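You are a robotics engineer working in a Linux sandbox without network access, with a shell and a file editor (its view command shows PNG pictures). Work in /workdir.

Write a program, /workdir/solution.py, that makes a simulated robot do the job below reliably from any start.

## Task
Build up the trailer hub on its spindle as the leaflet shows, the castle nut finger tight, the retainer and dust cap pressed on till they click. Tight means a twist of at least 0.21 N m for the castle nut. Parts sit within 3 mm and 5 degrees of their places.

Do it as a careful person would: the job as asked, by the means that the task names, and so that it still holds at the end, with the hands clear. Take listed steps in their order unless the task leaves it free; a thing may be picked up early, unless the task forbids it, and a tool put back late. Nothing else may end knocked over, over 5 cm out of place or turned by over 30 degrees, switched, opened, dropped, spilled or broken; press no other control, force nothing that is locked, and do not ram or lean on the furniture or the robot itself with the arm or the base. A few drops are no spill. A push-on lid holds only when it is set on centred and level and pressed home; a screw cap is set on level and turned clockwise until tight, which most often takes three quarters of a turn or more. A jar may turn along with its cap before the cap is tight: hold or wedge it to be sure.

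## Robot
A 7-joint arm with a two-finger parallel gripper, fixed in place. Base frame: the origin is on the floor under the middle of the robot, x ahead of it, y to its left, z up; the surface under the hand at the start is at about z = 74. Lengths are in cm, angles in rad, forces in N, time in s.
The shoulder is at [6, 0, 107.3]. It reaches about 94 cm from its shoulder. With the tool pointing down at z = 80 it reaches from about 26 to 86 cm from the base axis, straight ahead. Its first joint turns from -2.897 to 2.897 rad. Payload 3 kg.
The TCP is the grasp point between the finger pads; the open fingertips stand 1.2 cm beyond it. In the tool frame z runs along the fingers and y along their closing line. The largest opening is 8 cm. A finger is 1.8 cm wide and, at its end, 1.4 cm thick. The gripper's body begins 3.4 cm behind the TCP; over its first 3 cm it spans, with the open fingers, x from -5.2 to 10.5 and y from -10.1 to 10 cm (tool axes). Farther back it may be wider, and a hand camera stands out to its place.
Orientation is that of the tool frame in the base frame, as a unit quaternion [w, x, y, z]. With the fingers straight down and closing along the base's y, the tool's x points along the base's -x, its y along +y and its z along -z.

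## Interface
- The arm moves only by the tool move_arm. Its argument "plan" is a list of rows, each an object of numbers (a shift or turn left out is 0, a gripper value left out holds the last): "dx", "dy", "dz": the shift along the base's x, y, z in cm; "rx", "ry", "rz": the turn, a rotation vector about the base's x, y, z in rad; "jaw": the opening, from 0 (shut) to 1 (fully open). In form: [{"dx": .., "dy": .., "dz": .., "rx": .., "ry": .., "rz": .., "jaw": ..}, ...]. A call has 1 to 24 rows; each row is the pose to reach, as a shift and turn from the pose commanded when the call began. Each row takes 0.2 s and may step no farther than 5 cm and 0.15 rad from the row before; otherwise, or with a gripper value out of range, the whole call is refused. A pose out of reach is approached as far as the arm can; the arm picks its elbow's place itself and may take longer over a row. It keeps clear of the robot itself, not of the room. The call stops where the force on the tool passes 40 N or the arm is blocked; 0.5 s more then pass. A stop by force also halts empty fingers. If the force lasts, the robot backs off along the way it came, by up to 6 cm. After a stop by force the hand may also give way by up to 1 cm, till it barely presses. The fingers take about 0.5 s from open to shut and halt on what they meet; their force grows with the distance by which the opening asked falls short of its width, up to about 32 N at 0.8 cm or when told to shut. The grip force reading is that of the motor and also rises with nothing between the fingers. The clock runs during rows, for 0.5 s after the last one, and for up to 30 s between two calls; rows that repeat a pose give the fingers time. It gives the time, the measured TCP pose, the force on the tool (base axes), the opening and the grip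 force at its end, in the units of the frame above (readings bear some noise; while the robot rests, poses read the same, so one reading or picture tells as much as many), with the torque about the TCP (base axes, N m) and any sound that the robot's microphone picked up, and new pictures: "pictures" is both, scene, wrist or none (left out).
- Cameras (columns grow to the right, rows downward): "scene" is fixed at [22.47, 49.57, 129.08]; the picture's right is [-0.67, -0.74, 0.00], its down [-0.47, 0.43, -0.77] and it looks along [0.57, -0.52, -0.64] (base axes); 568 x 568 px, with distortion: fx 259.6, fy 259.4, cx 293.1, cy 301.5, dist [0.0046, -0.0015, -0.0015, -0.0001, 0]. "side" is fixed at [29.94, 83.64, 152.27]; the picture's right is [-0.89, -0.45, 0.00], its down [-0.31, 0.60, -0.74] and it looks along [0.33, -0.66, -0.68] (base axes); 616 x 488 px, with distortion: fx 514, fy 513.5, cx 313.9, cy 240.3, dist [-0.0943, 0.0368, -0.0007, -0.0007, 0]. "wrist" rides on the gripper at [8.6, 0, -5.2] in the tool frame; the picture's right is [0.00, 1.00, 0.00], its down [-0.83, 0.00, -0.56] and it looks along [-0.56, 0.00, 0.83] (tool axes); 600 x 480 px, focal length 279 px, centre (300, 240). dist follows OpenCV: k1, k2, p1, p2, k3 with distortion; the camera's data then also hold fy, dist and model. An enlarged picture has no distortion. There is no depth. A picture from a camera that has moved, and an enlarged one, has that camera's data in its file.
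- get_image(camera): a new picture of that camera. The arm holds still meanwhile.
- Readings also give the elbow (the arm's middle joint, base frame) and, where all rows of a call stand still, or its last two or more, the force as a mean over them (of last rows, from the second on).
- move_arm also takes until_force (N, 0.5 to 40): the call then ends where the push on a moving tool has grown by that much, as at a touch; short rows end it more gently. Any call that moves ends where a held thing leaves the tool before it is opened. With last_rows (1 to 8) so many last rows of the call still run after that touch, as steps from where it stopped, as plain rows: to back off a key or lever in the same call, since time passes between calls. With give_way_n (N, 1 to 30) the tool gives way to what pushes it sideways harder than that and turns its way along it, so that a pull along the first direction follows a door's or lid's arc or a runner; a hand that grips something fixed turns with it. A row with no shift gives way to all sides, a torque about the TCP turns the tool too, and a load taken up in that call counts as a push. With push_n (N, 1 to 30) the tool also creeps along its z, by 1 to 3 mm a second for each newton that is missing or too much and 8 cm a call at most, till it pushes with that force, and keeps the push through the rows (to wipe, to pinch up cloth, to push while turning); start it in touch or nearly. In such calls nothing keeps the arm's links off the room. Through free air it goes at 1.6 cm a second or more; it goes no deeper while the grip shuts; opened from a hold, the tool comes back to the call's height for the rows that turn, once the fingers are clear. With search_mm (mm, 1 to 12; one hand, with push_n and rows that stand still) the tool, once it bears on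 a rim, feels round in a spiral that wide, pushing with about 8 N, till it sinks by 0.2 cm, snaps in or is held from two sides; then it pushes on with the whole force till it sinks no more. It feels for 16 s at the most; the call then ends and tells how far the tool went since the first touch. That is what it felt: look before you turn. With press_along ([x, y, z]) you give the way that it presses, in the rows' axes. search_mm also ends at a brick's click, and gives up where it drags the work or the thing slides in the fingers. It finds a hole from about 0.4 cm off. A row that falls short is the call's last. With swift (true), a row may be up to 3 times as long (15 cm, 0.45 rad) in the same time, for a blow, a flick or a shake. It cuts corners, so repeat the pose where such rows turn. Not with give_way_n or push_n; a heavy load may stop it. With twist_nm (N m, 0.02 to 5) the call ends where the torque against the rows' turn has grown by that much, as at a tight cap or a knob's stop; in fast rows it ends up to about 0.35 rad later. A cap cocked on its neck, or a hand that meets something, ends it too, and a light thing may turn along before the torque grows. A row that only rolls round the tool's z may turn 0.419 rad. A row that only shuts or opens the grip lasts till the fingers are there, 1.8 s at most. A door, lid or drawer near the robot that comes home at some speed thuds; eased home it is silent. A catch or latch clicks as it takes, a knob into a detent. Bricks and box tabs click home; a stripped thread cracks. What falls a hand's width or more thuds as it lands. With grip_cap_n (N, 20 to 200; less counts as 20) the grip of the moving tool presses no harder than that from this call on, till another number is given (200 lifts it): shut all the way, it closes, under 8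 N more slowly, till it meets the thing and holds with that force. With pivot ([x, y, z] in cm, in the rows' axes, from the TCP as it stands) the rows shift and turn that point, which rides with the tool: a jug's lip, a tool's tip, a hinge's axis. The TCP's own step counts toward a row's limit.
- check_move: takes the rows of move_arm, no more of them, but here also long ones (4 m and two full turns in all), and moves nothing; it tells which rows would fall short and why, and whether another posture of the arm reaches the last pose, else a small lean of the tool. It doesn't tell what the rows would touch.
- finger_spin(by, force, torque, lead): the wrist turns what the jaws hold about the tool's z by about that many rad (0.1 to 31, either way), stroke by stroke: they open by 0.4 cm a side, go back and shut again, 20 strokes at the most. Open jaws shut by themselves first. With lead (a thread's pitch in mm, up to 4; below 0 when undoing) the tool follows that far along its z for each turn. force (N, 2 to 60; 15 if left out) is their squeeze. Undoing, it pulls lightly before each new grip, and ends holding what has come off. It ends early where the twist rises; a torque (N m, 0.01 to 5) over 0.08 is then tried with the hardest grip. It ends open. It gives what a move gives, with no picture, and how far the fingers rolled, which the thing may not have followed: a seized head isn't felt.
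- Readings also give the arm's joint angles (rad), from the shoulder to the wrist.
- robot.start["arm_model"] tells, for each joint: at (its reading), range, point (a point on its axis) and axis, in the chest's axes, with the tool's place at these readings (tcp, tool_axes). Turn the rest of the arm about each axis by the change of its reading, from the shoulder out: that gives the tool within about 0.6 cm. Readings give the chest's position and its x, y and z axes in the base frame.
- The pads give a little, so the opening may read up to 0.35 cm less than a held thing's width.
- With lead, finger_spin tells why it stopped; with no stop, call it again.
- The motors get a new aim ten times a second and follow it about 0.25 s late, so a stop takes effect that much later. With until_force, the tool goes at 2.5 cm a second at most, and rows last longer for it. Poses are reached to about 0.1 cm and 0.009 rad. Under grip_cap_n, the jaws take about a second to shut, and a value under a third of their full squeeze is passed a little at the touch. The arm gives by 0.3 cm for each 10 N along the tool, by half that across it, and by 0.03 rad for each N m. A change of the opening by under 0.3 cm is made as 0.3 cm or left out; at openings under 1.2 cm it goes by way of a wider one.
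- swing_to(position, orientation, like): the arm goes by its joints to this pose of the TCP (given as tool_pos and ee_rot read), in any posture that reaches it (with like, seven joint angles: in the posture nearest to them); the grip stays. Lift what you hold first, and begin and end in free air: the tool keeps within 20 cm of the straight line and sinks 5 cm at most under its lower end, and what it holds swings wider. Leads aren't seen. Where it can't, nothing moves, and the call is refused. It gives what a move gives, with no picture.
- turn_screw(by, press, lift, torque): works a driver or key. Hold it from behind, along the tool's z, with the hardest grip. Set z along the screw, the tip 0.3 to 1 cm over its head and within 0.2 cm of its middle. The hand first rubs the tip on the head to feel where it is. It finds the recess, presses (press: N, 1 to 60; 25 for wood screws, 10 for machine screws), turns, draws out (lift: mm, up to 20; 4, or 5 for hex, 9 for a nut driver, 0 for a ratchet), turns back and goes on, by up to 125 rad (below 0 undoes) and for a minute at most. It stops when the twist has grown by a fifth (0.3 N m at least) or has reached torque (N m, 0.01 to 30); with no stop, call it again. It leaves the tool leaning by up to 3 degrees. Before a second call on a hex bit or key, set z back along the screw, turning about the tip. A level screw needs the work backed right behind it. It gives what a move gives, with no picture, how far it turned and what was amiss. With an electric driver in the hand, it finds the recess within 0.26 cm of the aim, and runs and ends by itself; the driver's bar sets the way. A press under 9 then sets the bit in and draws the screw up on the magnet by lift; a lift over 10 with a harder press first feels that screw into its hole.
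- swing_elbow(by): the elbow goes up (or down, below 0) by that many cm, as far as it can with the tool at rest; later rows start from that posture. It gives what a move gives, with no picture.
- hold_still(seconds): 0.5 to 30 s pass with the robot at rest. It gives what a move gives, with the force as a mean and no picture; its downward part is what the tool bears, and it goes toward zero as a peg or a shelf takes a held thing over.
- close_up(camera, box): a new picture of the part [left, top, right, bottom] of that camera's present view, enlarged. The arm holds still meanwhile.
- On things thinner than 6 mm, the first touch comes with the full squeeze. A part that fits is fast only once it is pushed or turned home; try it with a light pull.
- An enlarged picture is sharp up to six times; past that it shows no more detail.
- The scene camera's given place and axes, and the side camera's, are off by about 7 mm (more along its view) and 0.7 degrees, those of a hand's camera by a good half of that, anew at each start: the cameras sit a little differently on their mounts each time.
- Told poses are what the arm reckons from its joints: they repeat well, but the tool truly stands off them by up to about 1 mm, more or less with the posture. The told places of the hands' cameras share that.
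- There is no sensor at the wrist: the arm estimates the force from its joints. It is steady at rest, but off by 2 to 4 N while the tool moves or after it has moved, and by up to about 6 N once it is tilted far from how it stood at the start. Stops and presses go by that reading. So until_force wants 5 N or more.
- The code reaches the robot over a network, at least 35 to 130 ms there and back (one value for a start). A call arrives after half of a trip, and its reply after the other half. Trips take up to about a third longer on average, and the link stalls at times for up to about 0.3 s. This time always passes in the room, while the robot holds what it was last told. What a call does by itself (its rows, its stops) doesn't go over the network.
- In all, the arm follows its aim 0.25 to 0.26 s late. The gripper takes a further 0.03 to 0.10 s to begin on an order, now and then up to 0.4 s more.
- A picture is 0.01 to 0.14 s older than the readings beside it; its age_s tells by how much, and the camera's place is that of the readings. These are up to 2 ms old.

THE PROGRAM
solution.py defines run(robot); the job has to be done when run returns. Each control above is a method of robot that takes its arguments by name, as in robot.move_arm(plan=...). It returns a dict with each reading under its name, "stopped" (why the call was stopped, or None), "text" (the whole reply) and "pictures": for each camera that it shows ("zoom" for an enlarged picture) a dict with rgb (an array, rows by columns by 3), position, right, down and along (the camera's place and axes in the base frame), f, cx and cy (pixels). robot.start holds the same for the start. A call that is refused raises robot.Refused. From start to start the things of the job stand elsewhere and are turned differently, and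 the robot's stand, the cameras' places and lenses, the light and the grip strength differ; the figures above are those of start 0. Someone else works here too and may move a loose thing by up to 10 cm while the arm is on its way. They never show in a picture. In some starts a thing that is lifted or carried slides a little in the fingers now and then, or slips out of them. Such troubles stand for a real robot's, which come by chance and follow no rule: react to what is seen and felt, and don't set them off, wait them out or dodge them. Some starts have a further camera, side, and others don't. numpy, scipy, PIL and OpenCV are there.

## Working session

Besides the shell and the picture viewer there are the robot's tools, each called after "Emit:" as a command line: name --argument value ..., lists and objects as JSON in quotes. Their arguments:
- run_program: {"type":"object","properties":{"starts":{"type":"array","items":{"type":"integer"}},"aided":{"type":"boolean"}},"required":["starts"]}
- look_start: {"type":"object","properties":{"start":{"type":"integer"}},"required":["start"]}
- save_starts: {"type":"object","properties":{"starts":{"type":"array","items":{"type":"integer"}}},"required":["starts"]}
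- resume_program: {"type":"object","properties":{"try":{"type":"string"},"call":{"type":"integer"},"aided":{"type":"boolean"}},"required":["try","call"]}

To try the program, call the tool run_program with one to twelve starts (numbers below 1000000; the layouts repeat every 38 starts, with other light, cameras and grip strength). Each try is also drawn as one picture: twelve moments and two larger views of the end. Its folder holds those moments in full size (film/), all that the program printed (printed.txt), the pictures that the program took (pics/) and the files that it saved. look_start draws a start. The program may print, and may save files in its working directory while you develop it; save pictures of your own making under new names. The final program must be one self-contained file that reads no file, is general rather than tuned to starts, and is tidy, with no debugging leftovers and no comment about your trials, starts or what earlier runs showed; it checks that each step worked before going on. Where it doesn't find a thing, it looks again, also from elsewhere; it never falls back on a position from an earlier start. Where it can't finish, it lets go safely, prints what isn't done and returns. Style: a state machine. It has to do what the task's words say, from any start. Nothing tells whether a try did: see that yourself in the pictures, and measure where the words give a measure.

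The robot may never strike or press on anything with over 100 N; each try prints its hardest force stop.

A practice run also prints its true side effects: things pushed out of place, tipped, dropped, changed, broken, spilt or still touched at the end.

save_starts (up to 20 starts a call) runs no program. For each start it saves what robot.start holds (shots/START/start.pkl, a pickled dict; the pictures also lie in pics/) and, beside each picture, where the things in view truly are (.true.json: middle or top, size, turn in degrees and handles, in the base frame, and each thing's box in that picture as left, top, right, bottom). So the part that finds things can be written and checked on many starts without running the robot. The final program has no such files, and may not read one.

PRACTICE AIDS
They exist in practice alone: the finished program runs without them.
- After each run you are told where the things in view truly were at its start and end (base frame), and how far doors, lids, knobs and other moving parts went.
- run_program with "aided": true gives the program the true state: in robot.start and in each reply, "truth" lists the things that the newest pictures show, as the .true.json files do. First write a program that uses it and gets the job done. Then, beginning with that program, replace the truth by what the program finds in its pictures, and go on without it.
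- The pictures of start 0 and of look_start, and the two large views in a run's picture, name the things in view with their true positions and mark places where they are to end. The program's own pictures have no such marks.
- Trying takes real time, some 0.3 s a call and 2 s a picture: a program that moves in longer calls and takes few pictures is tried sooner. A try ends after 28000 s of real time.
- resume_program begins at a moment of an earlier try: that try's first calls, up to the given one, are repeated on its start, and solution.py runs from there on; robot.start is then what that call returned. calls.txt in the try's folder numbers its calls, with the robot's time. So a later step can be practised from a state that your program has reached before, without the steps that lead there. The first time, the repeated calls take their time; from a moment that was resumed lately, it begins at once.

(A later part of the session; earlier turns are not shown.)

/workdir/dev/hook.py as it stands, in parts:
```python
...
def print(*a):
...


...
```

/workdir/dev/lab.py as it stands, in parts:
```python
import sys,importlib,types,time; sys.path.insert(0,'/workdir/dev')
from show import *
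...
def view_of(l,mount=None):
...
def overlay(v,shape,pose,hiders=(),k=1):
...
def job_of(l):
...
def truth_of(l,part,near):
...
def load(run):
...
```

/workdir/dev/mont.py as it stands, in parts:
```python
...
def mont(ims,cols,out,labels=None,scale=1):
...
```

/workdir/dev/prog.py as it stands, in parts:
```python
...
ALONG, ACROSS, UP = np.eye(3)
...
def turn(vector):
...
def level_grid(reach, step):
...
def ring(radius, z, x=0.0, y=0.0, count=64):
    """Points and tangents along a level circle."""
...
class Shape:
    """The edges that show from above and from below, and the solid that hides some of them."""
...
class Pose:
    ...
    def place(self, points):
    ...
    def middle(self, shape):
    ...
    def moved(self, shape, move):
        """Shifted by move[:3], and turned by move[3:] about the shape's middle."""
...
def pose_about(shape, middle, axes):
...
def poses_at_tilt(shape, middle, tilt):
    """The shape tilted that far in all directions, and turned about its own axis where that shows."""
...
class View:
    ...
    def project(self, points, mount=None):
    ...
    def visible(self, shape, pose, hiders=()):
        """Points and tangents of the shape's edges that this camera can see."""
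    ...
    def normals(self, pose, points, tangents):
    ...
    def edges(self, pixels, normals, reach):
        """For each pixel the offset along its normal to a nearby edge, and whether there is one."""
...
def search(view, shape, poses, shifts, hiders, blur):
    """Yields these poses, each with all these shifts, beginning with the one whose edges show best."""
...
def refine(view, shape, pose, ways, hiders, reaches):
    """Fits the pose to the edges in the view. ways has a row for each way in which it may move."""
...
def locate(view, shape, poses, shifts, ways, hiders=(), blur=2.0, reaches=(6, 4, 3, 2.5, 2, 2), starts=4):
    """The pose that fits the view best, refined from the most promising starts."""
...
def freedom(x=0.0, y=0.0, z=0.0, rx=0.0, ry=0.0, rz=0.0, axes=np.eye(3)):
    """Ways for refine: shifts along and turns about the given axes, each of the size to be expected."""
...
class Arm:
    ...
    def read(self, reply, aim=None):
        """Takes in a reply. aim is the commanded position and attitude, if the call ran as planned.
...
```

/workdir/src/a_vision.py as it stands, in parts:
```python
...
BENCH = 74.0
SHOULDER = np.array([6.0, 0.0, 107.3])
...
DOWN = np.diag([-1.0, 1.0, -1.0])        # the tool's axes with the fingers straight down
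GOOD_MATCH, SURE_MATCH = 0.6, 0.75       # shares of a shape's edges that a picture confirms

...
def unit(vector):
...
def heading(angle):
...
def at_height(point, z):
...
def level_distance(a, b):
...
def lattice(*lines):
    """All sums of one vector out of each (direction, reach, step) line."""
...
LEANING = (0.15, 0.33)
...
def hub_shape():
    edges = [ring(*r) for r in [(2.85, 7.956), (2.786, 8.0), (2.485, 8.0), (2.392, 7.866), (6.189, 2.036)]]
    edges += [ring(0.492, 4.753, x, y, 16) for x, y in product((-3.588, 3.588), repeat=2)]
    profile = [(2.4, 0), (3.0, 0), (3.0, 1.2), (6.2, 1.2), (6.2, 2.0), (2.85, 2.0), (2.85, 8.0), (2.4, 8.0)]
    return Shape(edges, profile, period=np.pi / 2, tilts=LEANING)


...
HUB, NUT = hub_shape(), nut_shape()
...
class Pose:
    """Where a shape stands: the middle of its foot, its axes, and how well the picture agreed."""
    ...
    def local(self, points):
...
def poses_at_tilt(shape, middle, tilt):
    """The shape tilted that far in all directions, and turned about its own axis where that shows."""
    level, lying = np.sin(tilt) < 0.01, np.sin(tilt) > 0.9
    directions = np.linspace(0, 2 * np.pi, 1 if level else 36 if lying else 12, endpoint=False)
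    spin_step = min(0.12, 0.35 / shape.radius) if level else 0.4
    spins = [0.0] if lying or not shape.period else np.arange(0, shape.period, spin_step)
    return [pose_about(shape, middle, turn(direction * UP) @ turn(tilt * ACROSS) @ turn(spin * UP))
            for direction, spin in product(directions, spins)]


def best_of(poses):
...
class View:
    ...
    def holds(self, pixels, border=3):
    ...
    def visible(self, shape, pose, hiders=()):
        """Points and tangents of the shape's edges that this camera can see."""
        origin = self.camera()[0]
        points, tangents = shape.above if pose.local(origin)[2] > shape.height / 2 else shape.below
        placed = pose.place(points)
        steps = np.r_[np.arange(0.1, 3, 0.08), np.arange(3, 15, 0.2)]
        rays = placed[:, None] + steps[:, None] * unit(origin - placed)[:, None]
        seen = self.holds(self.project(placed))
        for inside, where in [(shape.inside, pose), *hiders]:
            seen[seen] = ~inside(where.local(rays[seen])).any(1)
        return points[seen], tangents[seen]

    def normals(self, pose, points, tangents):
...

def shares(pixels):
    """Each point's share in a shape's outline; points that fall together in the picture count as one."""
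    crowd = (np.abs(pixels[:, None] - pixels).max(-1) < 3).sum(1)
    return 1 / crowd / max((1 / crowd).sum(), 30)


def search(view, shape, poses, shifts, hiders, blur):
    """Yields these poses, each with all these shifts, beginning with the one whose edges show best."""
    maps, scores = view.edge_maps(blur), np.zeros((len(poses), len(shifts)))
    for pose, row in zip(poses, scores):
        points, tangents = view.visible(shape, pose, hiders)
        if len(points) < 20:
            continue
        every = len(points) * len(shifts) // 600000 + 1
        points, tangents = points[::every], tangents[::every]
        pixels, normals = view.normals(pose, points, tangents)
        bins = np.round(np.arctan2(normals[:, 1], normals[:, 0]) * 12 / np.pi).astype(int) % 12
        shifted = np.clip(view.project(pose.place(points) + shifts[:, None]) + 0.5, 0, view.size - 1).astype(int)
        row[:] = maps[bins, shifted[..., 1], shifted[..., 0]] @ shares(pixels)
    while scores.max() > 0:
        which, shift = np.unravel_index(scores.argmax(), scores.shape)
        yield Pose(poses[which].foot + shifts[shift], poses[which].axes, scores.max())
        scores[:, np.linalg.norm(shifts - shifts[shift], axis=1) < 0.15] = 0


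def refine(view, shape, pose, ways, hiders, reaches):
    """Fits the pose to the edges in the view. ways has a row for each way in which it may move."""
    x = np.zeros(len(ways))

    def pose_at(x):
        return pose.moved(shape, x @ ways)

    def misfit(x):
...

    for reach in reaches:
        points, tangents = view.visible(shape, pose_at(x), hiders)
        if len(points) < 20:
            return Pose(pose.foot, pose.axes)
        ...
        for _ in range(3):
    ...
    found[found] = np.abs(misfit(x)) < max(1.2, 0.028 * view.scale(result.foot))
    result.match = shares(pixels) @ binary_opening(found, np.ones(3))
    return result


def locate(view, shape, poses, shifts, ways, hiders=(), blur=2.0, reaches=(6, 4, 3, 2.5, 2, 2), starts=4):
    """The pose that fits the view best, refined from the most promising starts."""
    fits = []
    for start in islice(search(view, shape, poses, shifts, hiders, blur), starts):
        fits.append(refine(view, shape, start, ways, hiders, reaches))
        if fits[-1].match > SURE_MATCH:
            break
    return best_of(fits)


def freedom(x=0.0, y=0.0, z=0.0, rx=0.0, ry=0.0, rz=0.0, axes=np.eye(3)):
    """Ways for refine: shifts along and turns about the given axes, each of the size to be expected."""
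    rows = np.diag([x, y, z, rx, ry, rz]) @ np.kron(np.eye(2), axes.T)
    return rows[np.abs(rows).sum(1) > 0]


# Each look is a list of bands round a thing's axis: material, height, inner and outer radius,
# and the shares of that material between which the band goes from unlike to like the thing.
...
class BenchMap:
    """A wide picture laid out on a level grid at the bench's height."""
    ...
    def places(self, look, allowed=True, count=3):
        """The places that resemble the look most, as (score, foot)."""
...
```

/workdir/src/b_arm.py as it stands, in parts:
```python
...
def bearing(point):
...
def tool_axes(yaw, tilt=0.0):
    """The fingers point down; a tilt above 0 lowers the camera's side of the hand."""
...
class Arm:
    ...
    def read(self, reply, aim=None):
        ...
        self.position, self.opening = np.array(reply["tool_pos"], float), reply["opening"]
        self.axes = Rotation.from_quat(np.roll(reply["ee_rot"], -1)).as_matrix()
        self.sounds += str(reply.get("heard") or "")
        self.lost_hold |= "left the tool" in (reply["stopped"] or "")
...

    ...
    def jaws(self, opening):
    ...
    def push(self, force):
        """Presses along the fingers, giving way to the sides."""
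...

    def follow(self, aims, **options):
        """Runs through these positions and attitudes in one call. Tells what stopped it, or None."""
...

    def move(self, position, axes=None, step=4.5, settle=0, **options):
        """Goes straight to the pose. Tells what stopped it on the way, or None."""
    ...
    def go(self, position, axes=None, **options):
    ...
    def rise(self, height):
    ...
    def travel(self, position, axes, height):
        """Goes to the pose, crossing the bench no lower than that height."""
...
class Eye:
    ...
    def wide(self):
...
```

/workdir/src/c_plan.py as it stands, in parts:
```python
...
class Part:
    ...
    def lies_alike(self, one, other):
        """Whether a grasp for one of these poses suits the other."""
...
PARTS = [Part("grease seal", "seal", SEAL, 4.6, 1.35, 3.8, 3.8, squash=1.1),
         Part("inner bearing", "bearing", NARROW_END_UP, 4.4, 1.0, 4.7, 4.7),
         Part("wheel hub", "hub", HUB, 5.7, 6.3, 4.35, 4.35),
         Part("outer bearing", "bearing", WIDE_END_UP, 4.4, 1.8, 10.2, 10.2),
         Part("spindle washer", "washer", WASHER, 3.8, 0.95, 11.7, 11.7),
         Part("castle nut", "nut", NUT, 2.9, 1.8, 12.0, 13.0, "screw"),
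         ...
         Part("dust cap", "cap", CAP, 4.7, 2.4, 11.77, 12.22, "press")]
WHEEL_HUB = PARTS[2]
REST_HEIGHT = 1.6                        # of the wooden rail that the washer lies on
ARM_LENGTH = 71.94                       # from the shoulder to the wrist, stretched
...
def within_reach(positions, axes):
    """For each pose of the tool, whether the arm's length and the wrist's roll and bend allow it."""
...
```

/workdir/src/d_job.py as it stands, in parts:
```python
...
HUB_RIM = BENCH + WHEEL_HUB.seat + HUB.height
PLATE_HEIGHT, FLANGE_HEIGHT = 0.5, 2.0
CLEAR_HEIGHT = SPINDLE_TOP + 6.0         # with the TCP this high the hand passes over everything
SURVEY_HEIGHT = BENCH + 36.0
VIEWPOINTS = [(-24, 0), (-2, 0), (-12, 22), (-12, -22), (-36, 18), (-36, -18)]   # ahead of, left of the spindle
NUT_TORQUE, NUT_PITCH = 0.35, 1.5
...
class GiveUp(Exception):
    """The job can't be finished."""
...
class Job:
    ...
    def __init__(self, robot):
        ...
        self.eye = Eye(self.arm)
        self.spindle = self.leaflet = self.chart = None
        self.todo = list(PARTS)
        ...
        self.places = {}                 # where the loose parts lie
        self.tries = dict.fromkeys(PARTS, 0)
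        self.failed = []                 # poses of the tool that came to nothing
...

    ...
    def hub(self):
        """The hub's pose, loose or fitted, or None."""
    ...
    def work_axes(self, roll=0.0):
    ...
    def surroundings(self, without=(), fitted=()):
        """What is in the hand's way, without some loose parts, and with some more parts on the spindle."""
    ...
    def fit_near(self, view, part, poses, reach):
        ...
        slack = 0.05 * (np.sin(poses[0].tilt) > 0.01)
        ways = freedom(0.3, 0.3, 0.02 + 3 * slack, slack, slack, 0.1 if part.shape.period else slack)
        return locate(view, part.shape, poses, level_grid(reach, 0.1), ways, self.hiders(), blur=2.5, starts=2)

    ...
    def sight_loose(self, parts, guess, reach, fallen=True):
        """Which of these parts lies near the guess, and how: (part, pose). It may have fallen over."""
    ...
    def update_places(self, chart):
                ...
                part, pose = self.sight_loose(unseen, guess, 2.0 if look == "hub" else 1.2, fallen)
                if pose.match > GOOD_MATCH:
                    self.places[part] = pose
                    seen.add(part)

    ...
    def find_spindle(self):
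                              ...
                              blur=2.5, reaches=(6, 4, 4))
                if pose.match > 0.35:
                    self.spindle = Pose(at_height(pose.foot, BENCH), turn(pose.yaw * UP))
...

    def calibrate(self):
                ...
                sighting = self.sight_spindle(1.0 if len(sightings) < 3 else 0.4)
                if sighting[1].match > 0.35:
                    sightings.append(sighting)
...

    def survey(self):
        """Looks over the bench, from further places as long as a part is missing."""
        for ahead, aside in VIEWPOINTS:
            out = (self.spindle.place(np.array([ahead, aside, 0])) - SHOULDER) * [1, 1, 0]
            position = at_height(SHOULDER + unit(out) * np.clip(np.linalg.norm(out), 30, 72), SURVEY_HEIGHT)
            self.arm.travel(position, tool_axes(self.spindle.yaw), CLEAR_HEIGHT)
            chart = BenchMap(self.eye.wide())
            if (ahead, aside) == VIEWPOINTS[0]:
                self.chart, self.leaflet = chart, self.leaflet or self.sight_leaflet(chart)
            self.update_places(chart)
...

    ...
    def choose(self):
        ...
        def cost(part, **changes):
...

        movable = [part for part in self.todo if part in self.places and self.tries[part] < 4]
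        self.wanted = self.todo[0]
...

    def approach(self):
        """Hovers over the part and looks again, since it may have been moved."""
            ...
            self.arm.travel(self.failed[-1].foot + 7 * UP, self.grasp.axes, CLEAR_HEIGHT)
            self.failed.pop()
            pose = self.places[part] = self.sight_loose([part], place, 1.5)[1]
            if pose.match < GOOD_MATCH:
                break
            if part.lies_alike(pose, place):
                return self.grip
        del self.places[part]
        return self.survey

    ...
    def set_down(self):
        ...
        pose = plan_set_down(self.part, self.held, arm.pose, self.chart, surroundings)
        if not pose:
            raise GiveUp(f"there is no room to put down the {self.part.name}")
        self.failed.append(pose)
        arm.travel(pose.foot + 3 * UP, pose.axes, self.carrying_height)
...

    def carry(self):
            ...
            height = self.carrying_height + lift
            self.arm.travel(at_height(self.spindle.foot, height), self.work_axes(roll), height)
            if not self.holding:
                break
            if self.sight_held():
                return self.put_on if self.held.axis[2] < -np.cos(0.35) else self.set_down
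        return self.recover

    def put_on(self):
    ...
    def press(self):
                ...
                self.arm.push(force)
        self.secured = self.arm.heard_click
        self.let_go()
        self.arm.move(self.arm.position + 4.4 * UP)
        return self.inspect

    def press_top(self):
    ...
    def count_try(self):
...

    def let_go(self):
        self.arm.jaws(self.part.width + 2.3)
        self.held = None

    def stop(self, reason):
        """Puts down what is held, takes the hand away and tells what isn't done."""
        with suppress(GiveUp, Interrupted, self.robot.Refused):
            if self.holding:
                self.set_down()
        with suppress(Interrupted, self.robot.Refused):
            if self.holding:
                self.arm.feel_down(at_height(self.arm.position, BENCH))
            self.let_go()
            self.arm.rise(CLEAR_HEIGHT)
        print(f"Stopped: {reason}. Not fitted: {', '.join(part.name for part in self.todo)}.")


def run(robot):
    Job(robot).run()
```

View /tmp/m1.png

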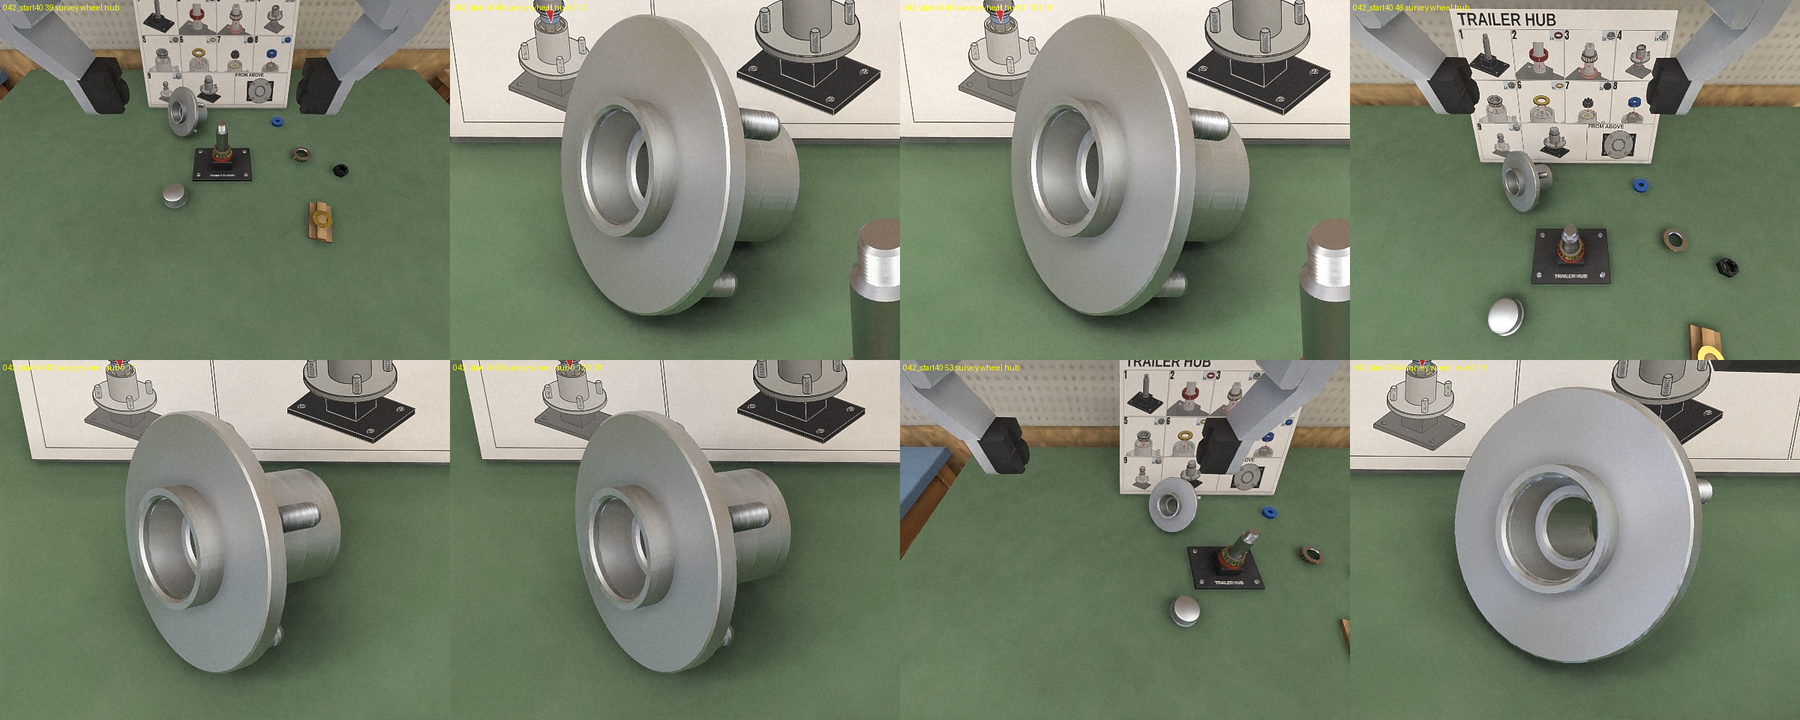

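```bash
cd /workdir && cat > /tmp/a.py <<'EOF'
import sys; sys.path.insert(0,'/workdir/dev')
from lab import *
L=load('042_start40')
R=np.array([(6.2,1.2),(6.2,2.0),(2.85,0.0),(2.45,0.0),(2.85,1.2),(2.85,8.0)])
def mk(R): 
    prof=[(2.4, 0), (2.85, 0), (2.85, 1.2), (6.2, 1.2), (6.2, 2.0), (2.85, 2.0), (2.85, 8.0), (2.4, 8.0)]
    return Shape([ring(*r) for r in R],prof)
S=mk(R); V=[view_of(L[i]) for i in (40,47,54,61)]
mid=np.array([82.3,38.9,78.4])
P=[locate(v,S,poses_at_tilt(S,mid,2.08),level_grid(1.0,0.1),freedom(.3,.3,.2,.05,.05,.05),blur=3) for v in V]
for it,reach in enumerate((5,4,3,3,2,2)):
    obs=[]
    for k,(v,p) in enumerate(zip(V,P)):
        for n,r in enumerate(R):
            s=mk([r]); pts,tan=v.visible(s,p)
            if len(pts)<3: continue
            px,nr=v.normals(p,pts,tan); off,ok=v.edges(px,nr,reach)
            obs.append((k,n,np.arctan2(pts[ok,1],pts[ok,0]),(px+off[:,None]*nr)[ok],nr[ok]))
    def f(x):
        Q=[p.moved(S,x[6*k:6*k+6]) for k,p in enumerate(P)]; RR=R+x[24:].reshape(-1,2)
        e=[((V[k].project(Q[k].place(np.c_[RR[n,0]*np.cos(a),RR[n,0]*np.sin(a),0*a+RR[n,1]]))-t)*nr).sum(1) for k,n,a,t,nr in obs]
        return np.concatenate(e+[x[:24]*0.3,x[24:]*2,[(RR[1,0]-6.19)*300,(RR[2,1]-0.0)*100]])
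    x=least_squares(f,np.zeros(24+R.size),loss='soft_l1',f_scale=0.7).x
    P=[p.moved(S,x[6*k:6*k+6]) for k,p in enumerate(P)]; R=R+x[24:].reshape(-1,2); S=mk(R)
print(R.round(3).tolist(),[(p.middle(S),np.degrees(p.tilt).round(1),round(refine(v,S,p,freedom(.3,.3,.2,.05,.05,.05),(),(2,2)).match,2)) for v,p in zip(V,P)])
mont([overlay(v,S,p,k=2)[:,150:1050] for v,p in zip(V,P)][::2],2,'/tmp/m1.png',['']*4)
EOF
python /tmp/a.py
```

```text
[[6.177, 1.093], [6.19, 1.793], [2.796, 0.0], [2.239, -0.016], [2.809, 1.103], [2.817, 7.434]] [(array([78.78, 37.6 , 80.91]), np.float64(118.2), np.float64(0.31)), (array([81.06, 38.19, 80.  ]), np.float64(117.8), np.float64(0.26)), (array([76.17, 40.7 , 84.84]), np.float64(119.4), np.float64(0.04)), (array([79.35, 36.02, 81.26]), np.float64(119.1), np.float64(0.23))]
```

View /tmp/m1.png

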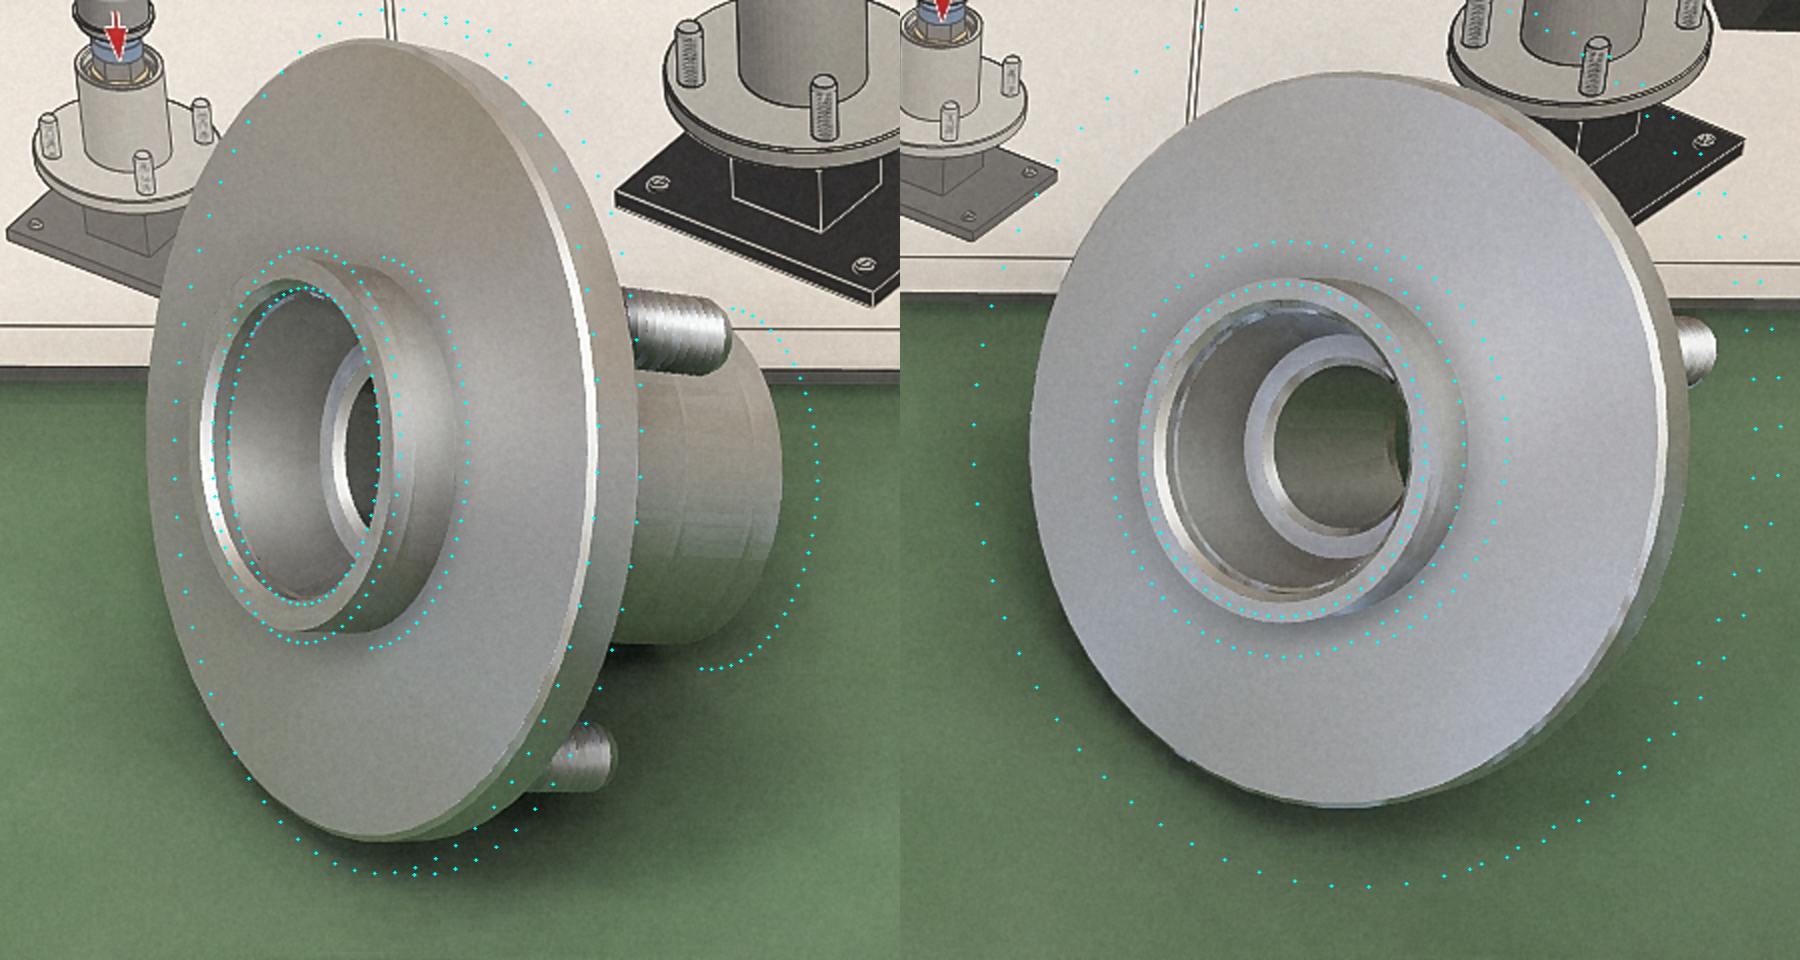

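```bash
cd /workdir && python - <<'EOF'
s=open('/tmp/a.py').read()
s=s.replace("(40,47,54,61)","(40,47,54)").replace("x[24:]","x[18:]").replace("x[:24]*0.3","x[:18]*30").replace("zeros(24+","zeros(18+")
s=s.replace("(2.85,0.0),(2.45,0.0),(2.85,1.2),(2.85,8.0)","(2.85,0.0),(2.5,0.0),(2.85,1.2),(2.85,8.0),(1.95,1.9),(1.5,2.0)").replace("(6.2,1.2),(6.2,2.0)","(6.2,1.28),(6.2,2.0)")
s=s.replace("P=[locate(v,S,poses_at_tilt(S,mid,2.08),level_grid(1.0,0.1),freedom(.3,.3,.2,.05,.05,.05),blur=3) for v in V]","""PP=[pose_about(S,mid,turn(a*UP)@turn(2.09*ACROSS)) for a in np.arange(0,6.28,0.02)]
P=[next(search(v,S,PP,level_grid(0.5,0.07),(),2.0)) for v in V]; print([(p.middle(S),p.axis) for p in P])""")
s=s.replace("x[18:]*2,","x[18:]*10,")
open('/tmp/a.py','w').write(s)
EOF
python /tmp/a.py
```

```text
[(array([82.23, 38.9 , 78.4 ]), array([ 0.52, -0.69, -0.5 ])), (array([82.23, 38.9 , 78.4 ]), array([ 0.52, -0.69, -0.5 ])), (array([82.23, 38.9 , 78.4 ]), array([ 0.52, -0.69, -0.5 ]))]
[[6.188, 1.312], [6.19, 2.112], [2.847, 0.0], [2.512, -0.005], [2.849, 1.204], [2.842, 8.009], [1.906, 1.91], [1.395, 2.058]] [(array([82.23, 38.94, 78.4 ]), np.float64(119.6), np.float64(0.91)), (array([82.24, 38.93, 78.39]), np.float64(119.6), np.float64(0.94)), (array([82.24, 38.93, 78.41]), np.float64(119.5), np.float64(0.97))]
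```

View /tmp/m1.png

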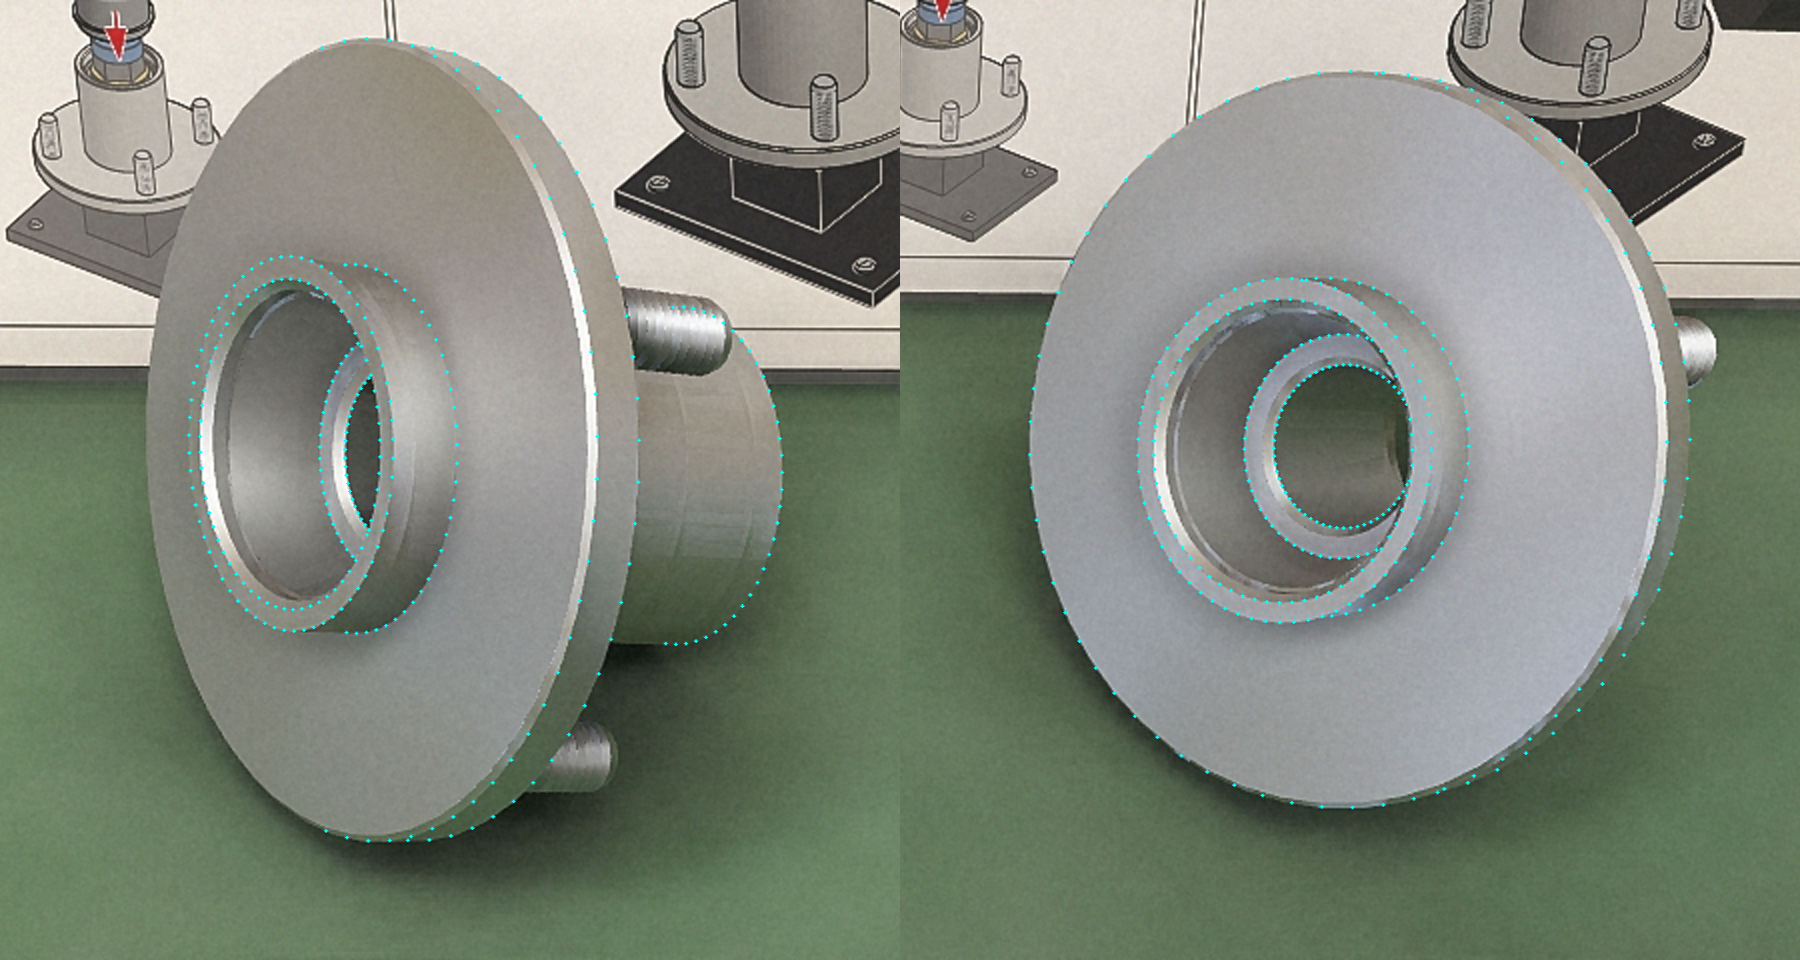

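```bash
cd /workdir && cp -r src src_v2 && python - <<'EOF'
import re
def sub(path,pairs):
    s=open(path).read()
    for a,b in pairs:
        assert s.count(a)==1,(path,a[:60],s.count(a))
        s=s.replace(a,b)
    open(path,'w').write(s)
sub('src/a_vision.py',[
("GOOD_MATCH, SURE_MATCH = 0.6, 0.75       # shares of a shape's edges that a picture confirms",
 "FAINT_MATCH, GOOD_MATCH, SURE_MATCH = 0.35, 0.6, 0.75    # shares of a shape's edges that a picture confirms"),
("""    profile = [(2.4, 0), (3.0, 0), (3.0, 1.2), (6.2, 1.2), (6.2, 2.0), (2.85, 2.0), (2.85, 8.0), (2.4, 8.0)]
    return Shape(edges, profile, period=np.pi / 2, tilts=LEANING)""",
"""    under_edges = [ring(*r) for r in [(6.09, 1.2), (6.19, 1.312), (6.19, 2.08), (2.847, 0), (2.512, 0), (2.849, 1.204),
                                      (2.842, 8.0), (1.906, 1.91), (1.395, 2.058)]]
    profile = [(2.4, 0), (2.85, 0), (2.85, 1.2), (6.1, 1.2), (6.2, 1.3), (6.2, 2.05), (2.85, 2.05), (2.85, 8.0), (2.4, 8.0)]
    return Shape(edges, profile, under_edges=under_edges, period=np.pi / 2, tilts=(2.09, *LEANING))"""),
("    directions = np.linspace(0, 2 * np.pi, 1 if level else 36 if lying else 12, endpoint=False)",
 "    directions = np.linspace(0, 2 * np.pi, 1 if level else int(25 * shape.radius) if lying else 12, endpoint=False)"),
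("np.sin(tilt) < 0.01, np.sin(tilt) > 0.9","np.sin(tilt) < 0.01, np.sin(tilt) > 0.8"),
('''        """Points and tangents of the shape's edges that this camera can see."""''',
 '''        """Points and tangents of the shape's edges that this camera can see, and each point's share in them.
        Points that fall together in the picture count as one; a shape that is mostly hidden counts less."""'''),
("""        seen = self.holds(self.project(placed))
        for inside, where in [(shape.inside, pose), *hiders]:
            seen[seen] = ~inside(where.local(rays[seen])).any(1)
        return points[seen], tangents[seen]
""","""        pixels, facing = self.project(placed), ~shape.inside(pose.local(rays)).any(1)
        seen = facing & self.holds(pixels)
        for inside, where in hiders:
            seen[seen] = ~inside(where.local(rays[seen])).any(1)
        shares = 1 / (np.abs(pixels[seen, None] - pixels[seen]).max(-1) < 3).sum(1)
        return points[seen], tangents[seen], shares / max(shares.sum(), 30) * min(2 * seen.sum() / facing.sum(), 1)
"""),
('''def shares(pixels):
    """Each point's share in a shape's outline; points that fall together in the picture count as one."""
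    crowd = (np.abs(pixels[:, None] - pixels).max(-1) < 3).sum(1)
    return 1 / crowd / max((1 / crowd).sum(), 30)


''',''),
("""        points, tangents = view.visible(shape, pose, hiders)
        if len(points) < 20:
            continue""","""        points, tangents, shares = view.visible(shape, pose, hiders)
        if len(points) < 20:
            continue"""),
("""        pixels, normals = view.normals(pose, points, tangents)
        bins""","""        normals = view.normals(pose, points, tangents)[1]
        bins"""),
("@ shares(pixels)\n    while","@ shares[::every] * every\n    while"),
("        points, tangents = view.visible(shape, pose_at(x), hiders)","        points, tangents, shares = view.visible(shape, pose_at(x), hiders)"),
("result.match = shares(pixels) @","result.match = shares @"),
('''    """The pose that fits the view best, refined from the most promising starts."""
    fits = []
    for start in islice(search(view, shape, poses, shifts, hiders, blur), starts):
        fits.append(refine(view, shape, start, ways, hiders, reaches))
        if fits[-1].match > SURE_MATCH:
            break
    return best_of(fits)
''','''    """The pose that fits the view best, refined from the most promising starts.
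    A middling fit may have caught on the wrong edges, so the poses close to it are searched as well."""
    best = best_of([])
    for _ in range(2):
        for start in islice(search(view, shape, poses, shifts, hiders, blur), starts):
            best = best_of([best, refine(view, shape, start, ways, hiders, reaches)])
            if best.match > SURE_MATCH:
                return best
        if best.match < FAINT_MATCH:
            break
        turns = lattice(*[(unit(way), 0.08, 0.04) for way in ways[:, 3:] if np.linalg.norm(way) > 0.025])
        poses = [best.moved(shape, np.r_[0, 0, 0, rotation]) for rotation in turns]
        shifts = lattice(*[(unit(way), 0.24, 0.06) for way in ways[:, :3] if np.linalg.norm(way) > 0.07])
        blur, reaches = 1.5, reaches[2:]
    return best
'''),
])
sub('src/b_arm.py',[
("""        self.axes = Rotation.from_quat(np.roll(reply["ee_rot"], -1)).as_matrix()
""","""        self.orientation, self.joints = reply["ee_rot"], np.array(reply["joint angles"], float)
        self.axes = Rotation.from_quat(np.roll(self.orientation, -1)).as_matrix()
"""),
('''    def follow(self, aims''','''    def take_posture(self, joints):
        """Swings the arm into the posture nearest to these joint angles; the tool ends where it is now."""
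        with suppress(self.robot.Refused):
            self.read(self.robot.swing_to(position=self.position.tolist(), orientation=self.orientation, like=joints.tolist()))

    def follow(self, aims'''),
])
s=open('src/c_plan.py').read()
s+='''

def plan_tipping(hub, surroundings):
    """The path and axes of the shut fingers that push the lying hub's flange back over its rim, or None."""
    ahead = unit(hub.axis * [1, 1, 0])
    rim = at_height(hub.place(FLANGE_HEIGHT * UP) + HUB.radius * np.cos(hub.tilt) * ahead, BENCH)
    path = [rim + 2 * HUB.radius * (np.sin(angle) * ahead + np.cos(angle) * UP) + 0.9 * ahead - 0.3 * UP
            for angle in np.linspace(hub.tilt - np.pi / 2, -0.4, 16)]
    path = np.array([path[0] + 2 * ahead, *path])
    outward, options = np.cross(heading(bearing(rim)), UP), []
    for yaw, lean in product(np.arctan2(ahead[1], ahead[0]) + np.array([0, np.pi]), (0, 0.15, 0.3, 0.45, 0.6)):
        axes = np.tile(turn(lean * outward) @ tool_axes(yaw), (len(path), 1, 1))
        if within_reach(path, axes).all():
            options.append((4 * lean + surroundings.cost(path, axes, 0).max(), axes[0]))
    return (path, min(options, key=lambda option: option[0])[1]) if options else None
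'''
s=s.replace("REST_HEIGHT = 1.6 ","PLATE_HEIGHT, FLANGE_HEIGHT = 0.5, 2.0\nREST_HEIGHT = 1.6 ")
open('src/c_plan.py','w').write(s)
sub('src/d_job.py',[
("PLATE_HEIGHT, FLANGE_HEIGHT = 0.5, 2.0\n",""),
("WHEEL_HUB = PARTS[2]","") if False else ("self.spindle = self.leaflet = self.chart = None","self.spindle = self.leaflet = self.chart = self.posture = None"),
("""        self.tries = dict""","""        self.unconfirmed = []            # places where a part seemed to lie, but didn't show from close by
        self.tries = dict"""),
("freedom(0.3, 0.3, 0.02 + 3 * slack,","freedom(0.3, 0.3, 0.08 + 2 * slack,"),
("""                if pose.match > GOOD_MATCH:
                    self.places[part] = pose
                    seen.add(part)""","""                if pose.match > GOOD_MATCH + 0.07 * sum(part.lies_alike(pose, other) for other in self.unconfirmed):
                    self.places[part] = pose
                    seen.add(part)"""),
("if pose.match > 0.35:","if pose.match > FAINT_MATCH:"),
("if sighting[1].match > 0.35:","if sighting[1].match > FAINT_MATCH:"),
("""        for ahead, aside in VIEWPOINTS:
            out = (self.spindle.place(np.array([ahead, aside, 0])) - SHOULDER) * [1, 1, 0]
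            position = at_height(SHOULDER + unit(out) * np.clip(np.linalg.norm(out), 30, 72), SURVEY_HEIGHT)
            self.arm.travel(position, tool_axes(self.spindle.yaw), CLEAR_HEIGHT)
            chart = BenchMap(self.eye.wide())
            if (ahead, aside) == VIEWPOINTS[0]:
""","""        for viewpoint in VIEWPOINTS:
            self.go_to_viewpoint(viewpoint)
            chart = BenchMap(self.eye.wide())
            if viewpoint == HOME:
"""),
("VIEWPOINTS = [(-24, 0), (-2, 0), (-12, 22), (-12, -22), (-36, 18), (-36, -18)]   # ahead of, left of the spindle",
 "HOME = (-24, 0)                          # viewpoints lie so far ahead of and to the left of the spindle\nVIEWPOINTS = [HOME, (-2, 0), (-12, 22), (-12, -22), (-36, 18), (-36, -18)]"),
("""        movable = [part""","""        if self.hub and self.hub.tilt > 1.0:
            self.part = WHEEL_HUB
            return self.tip_hub_up
        movable = [part"""),
('''    def approach(self):''','''    def tip_hub_up(self):
        """Pushes the hub that lies on its side back on to its foot."""
        self.count_try()
        plan = plan_tipping(self.places.pop(WHEEL_HUB), self.surroundings())
        if not plan:
            raise GiveUp("the wheel hub lies out of reach")
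        path, axes = plan
        self.arm.jaws(0)
        self.arm.travel(path[0] + 5 * UP, axes, CLEAR_HEIGHT)
        self.arm.go(path[0], step=0.5, until_force=8)
        self.arm.follow([np.r_[point, self.arm.aim[3:]] for point in path[1:]], until_force=25)
        self.arm.rise(CLEAR_HEIGHT)
        self.let_go()
        return self.survey

    def approach(self):'''),
("""            self.failed.pop()
            pose = self.places[part] = self.sight_loose([part], place, 1.5)[1]
            if pose.match < GOOD_MATCH:
                break
""","""            pose = self.places[part] = self.sight_loose([part], place, 1.5)[1]
            if pose.match < GOOD_MATCH:
                self.unconfirmed.append(place)
                break
            self.failed.pop()
"""),
("""            self.arm.travel(at_height(self.spindle.foot, height), self.work_axes(roll), height)
            if not self.holding:
                break
""","""            self.arm.travel(at_height(self.spindle.foot, height), self.work_axes(roll), height)
            if abs(self.arm.joints[2] - self.posture[2]) > 1.0:
                self.go_to_viewpoint(HOME)
                self.arm.travel(at_height(self.spindle.foot, height), self.work_axes(roll), height + 5)
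            if not self.holding:
                break
"""),
("""        self.secured = self.arm.heard_click
        self.let_go()
        self.arm.move(self.arm.position + 4.4 * UP)
        return self.inspect
""","""        self.secured = self.arm.heard_click
        self.arm.push(1)
        return self.release
"""),
("""        if not pose:
            return self.survey
        gap""","""        if "pop" in self.arm.sounds:
            self.secured, self.arm.sounds = False, ""
            if not pose and part is DUST_CAP:    # it may have taken the retainer with it
                self.part = NUT_RETAINER
                self.todo.insert(0, NUT_RETAINER)
                return self.inspect
        if not pose:
            return self.survey
        gap"""),
("""    def let_go(self):
        self.arm.jaws(self.part.width + 2.3)
        self.held = None
""",'''    def let_go(self):
        """Opens the fingers. A pad that clings to the part drags the hand aside, and is twisted off."""
        arm, hand = self.arm, self.arm.pose
        if self.holding:
            arm.jaws(self.part.width + 1.0)
            for roll in (0.3, -0.3, 0.6):
                if level_distance(arm.position, hand.foot) > 0.25:
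                    arm.move(hand.foot, turn(roll * UP) @ hand.axes)
        arm.jaws(self.part.width + 2.3)
        self.held = None

    def go_to_viewpoint(self, viewpoint):
        """The tool truly stands a little off its told pose, differently in each posture of the arm.
        So at home the arm goes back to the posture that it had after the calibration."""
        out = (self.spindle.place(np.r_[viewpoint, 0]) - SHOULDER) * [1, 1, 0]
        position = at_height(SHOULDER + unit(out) * np.clip(np.linalg.norm(out), 30, 72), SURVEY_HEIGHT)
        self.arm.travel(position, tool_axes(self.spindle.yaw), CLEAR_HEIGHT + 4 * self.holding)
        if self.posture is None:
            self.posture = self.arm.joints
        elif viewpoint == HOME and abs(self.arm.joints[2] - self.posture[2]) > 0.2:
            self.arm.take_posture(self.posture)
'''),
])
sub('src/c_plan.py',[("WHEEL_HUB = PARTS[2]","WHEEL_HUB, NUT_RETAINER, DUST_CAP = PARTS[2], PARTS[6], PARTS[7]")])
EOF
python dev/build.py; cat > /tmp/a.py <<'EOF'
import sys; sys.path.insert(0,'/workdir/dev')
from lab import *
def t(run,idx,k,guess=None):
    L=load(run)
    for i in idx:
        j,v=job_of(L[i]); p=PARTS[k]; t0=time.time()
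        f=L[i]['fits'][0]; g=Pose(at_height(f['foot'],BENCH))
        q=j.sight_loose([p],g,2.0 if k==2 else 1.2)[1]; T=truth_of(L[i],p,q.foot)
        print(run,i,p.name,round(q.match,2),q.middle(p.shape),round(np.degrees(q.tilt)),T and (T['centre'],T['tilt']),round(time.time()-t0,1))
t('042_start43',(110,111,116,130,138,139,144,158),7)
t('042_start40',(40,41,43,47,54,61),2)
t('044_start47',(54,),5); t('044_start47',(64,67,70,73,99),7)
EOF
python /tmp/a.py
```

```text
built 1557
042_start43 110 dust cap 0.33 [60.45 16.61 76.49] 98 ([61.0, 21.1, 109.3], 1) 12.1
042_start43 111 dust cap 0.51 [59.69 15.28 76.37] 95 ([49.7, -1.6, 76.8], 120) 16.6
042_start43 116 dust cap 0.93 [69.29 27.64 76.58] 97 ([69.4, 27.8, 76.5], 97) 7.1
042_start43 130 dust cap 0.98 [38.1  44.91 76.56] 97 ([38.1, 45.1, 76.5], 97) 5.6
042_start43 138 dust cap 0.12 [60.18 16.96 81.95] 0 ([38.1, 45.1, 76.5], 97) 7.5
042_start43 139 dust cap 0.53 [59.75 13.83 76.5 ] 95 ([38.1, 45.1, 76.5], 97) 15.9
042_start43 144 dust cap 0.99 [38.1  44.89 76.55] 97 ([38.1, 45.1, 76.5], 97) 4.6
042_start43 158 dust cap 0.99 [38.11 44.92 76.58] 97 ([38.1, 45.1, 76.5], 97) 4.6
042_start40 40 wheel hub 0.91 [82.18 38.93 78.44] 120 ([82.3, 38.9, 78.4], 120) 15.1
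042_start40 41 wheel hub 0.18 [89.93 19.37 78.02] 0 ([82.3, 38.9, 78.4], 120) 12.8
042_start40 43 wheel hub 0.91 [82.18 38.93 78.43] 120 ([82.3, 38.9, 78.4], 120) 12.7
042_start40 47 wheel hub 0.94 [82.21 38.92 78.43] 120 ([82.3, 38.9, 78.4], 120) 12.8
042_start40 54 wheel hub 0.96 [82.22 38.94 78.42] 120 ([82.3, 38.9, 78.4], 120) 13.1
042_start40 61 wheel hub 0.82 [82.17 38.88 78.48] 120 ([82.3, 38.9, 78.4], 120) 13.7
044_start47 54 castle nut 0.92 [75.51 19.43 74.57] 0 ([75.5, 19.5, 74.9], 0) 0.5
044_start47 64 dust cap 1.0 [63.02 16.62 75.34] 0 ([63.0, 16.7, 75.6], 0) 0.2
044_start47 67 dust cap 1.0 [63.   16.63 75.33] 0 ([63.0, 16.7, 75.6], 0) 0.2
044_start47 70 dust cap 1.0 [63.02 16.63 75.31] 0 ([63.0, 16.7, 75.6], 0) 0.2
044_start47 73 dust cap 0.99 [63.02 16.62 75.32] 0 ([63.0, 16.7, 75.6], 0) 0.2
044_start47 99 dust cap 0.59 [63.4  17.38 76.82] 99 ([63.0, 16.7, 75.6], 0) 7.4/workdir/dev/prog.py:298: RuntimeWarning: invalid value encountered in scalar divide
  return points[seen], tangents[seen], shares / max(shares.sum(), 30) * min(2 * seen.sum() / facing.sum(), 1)
```

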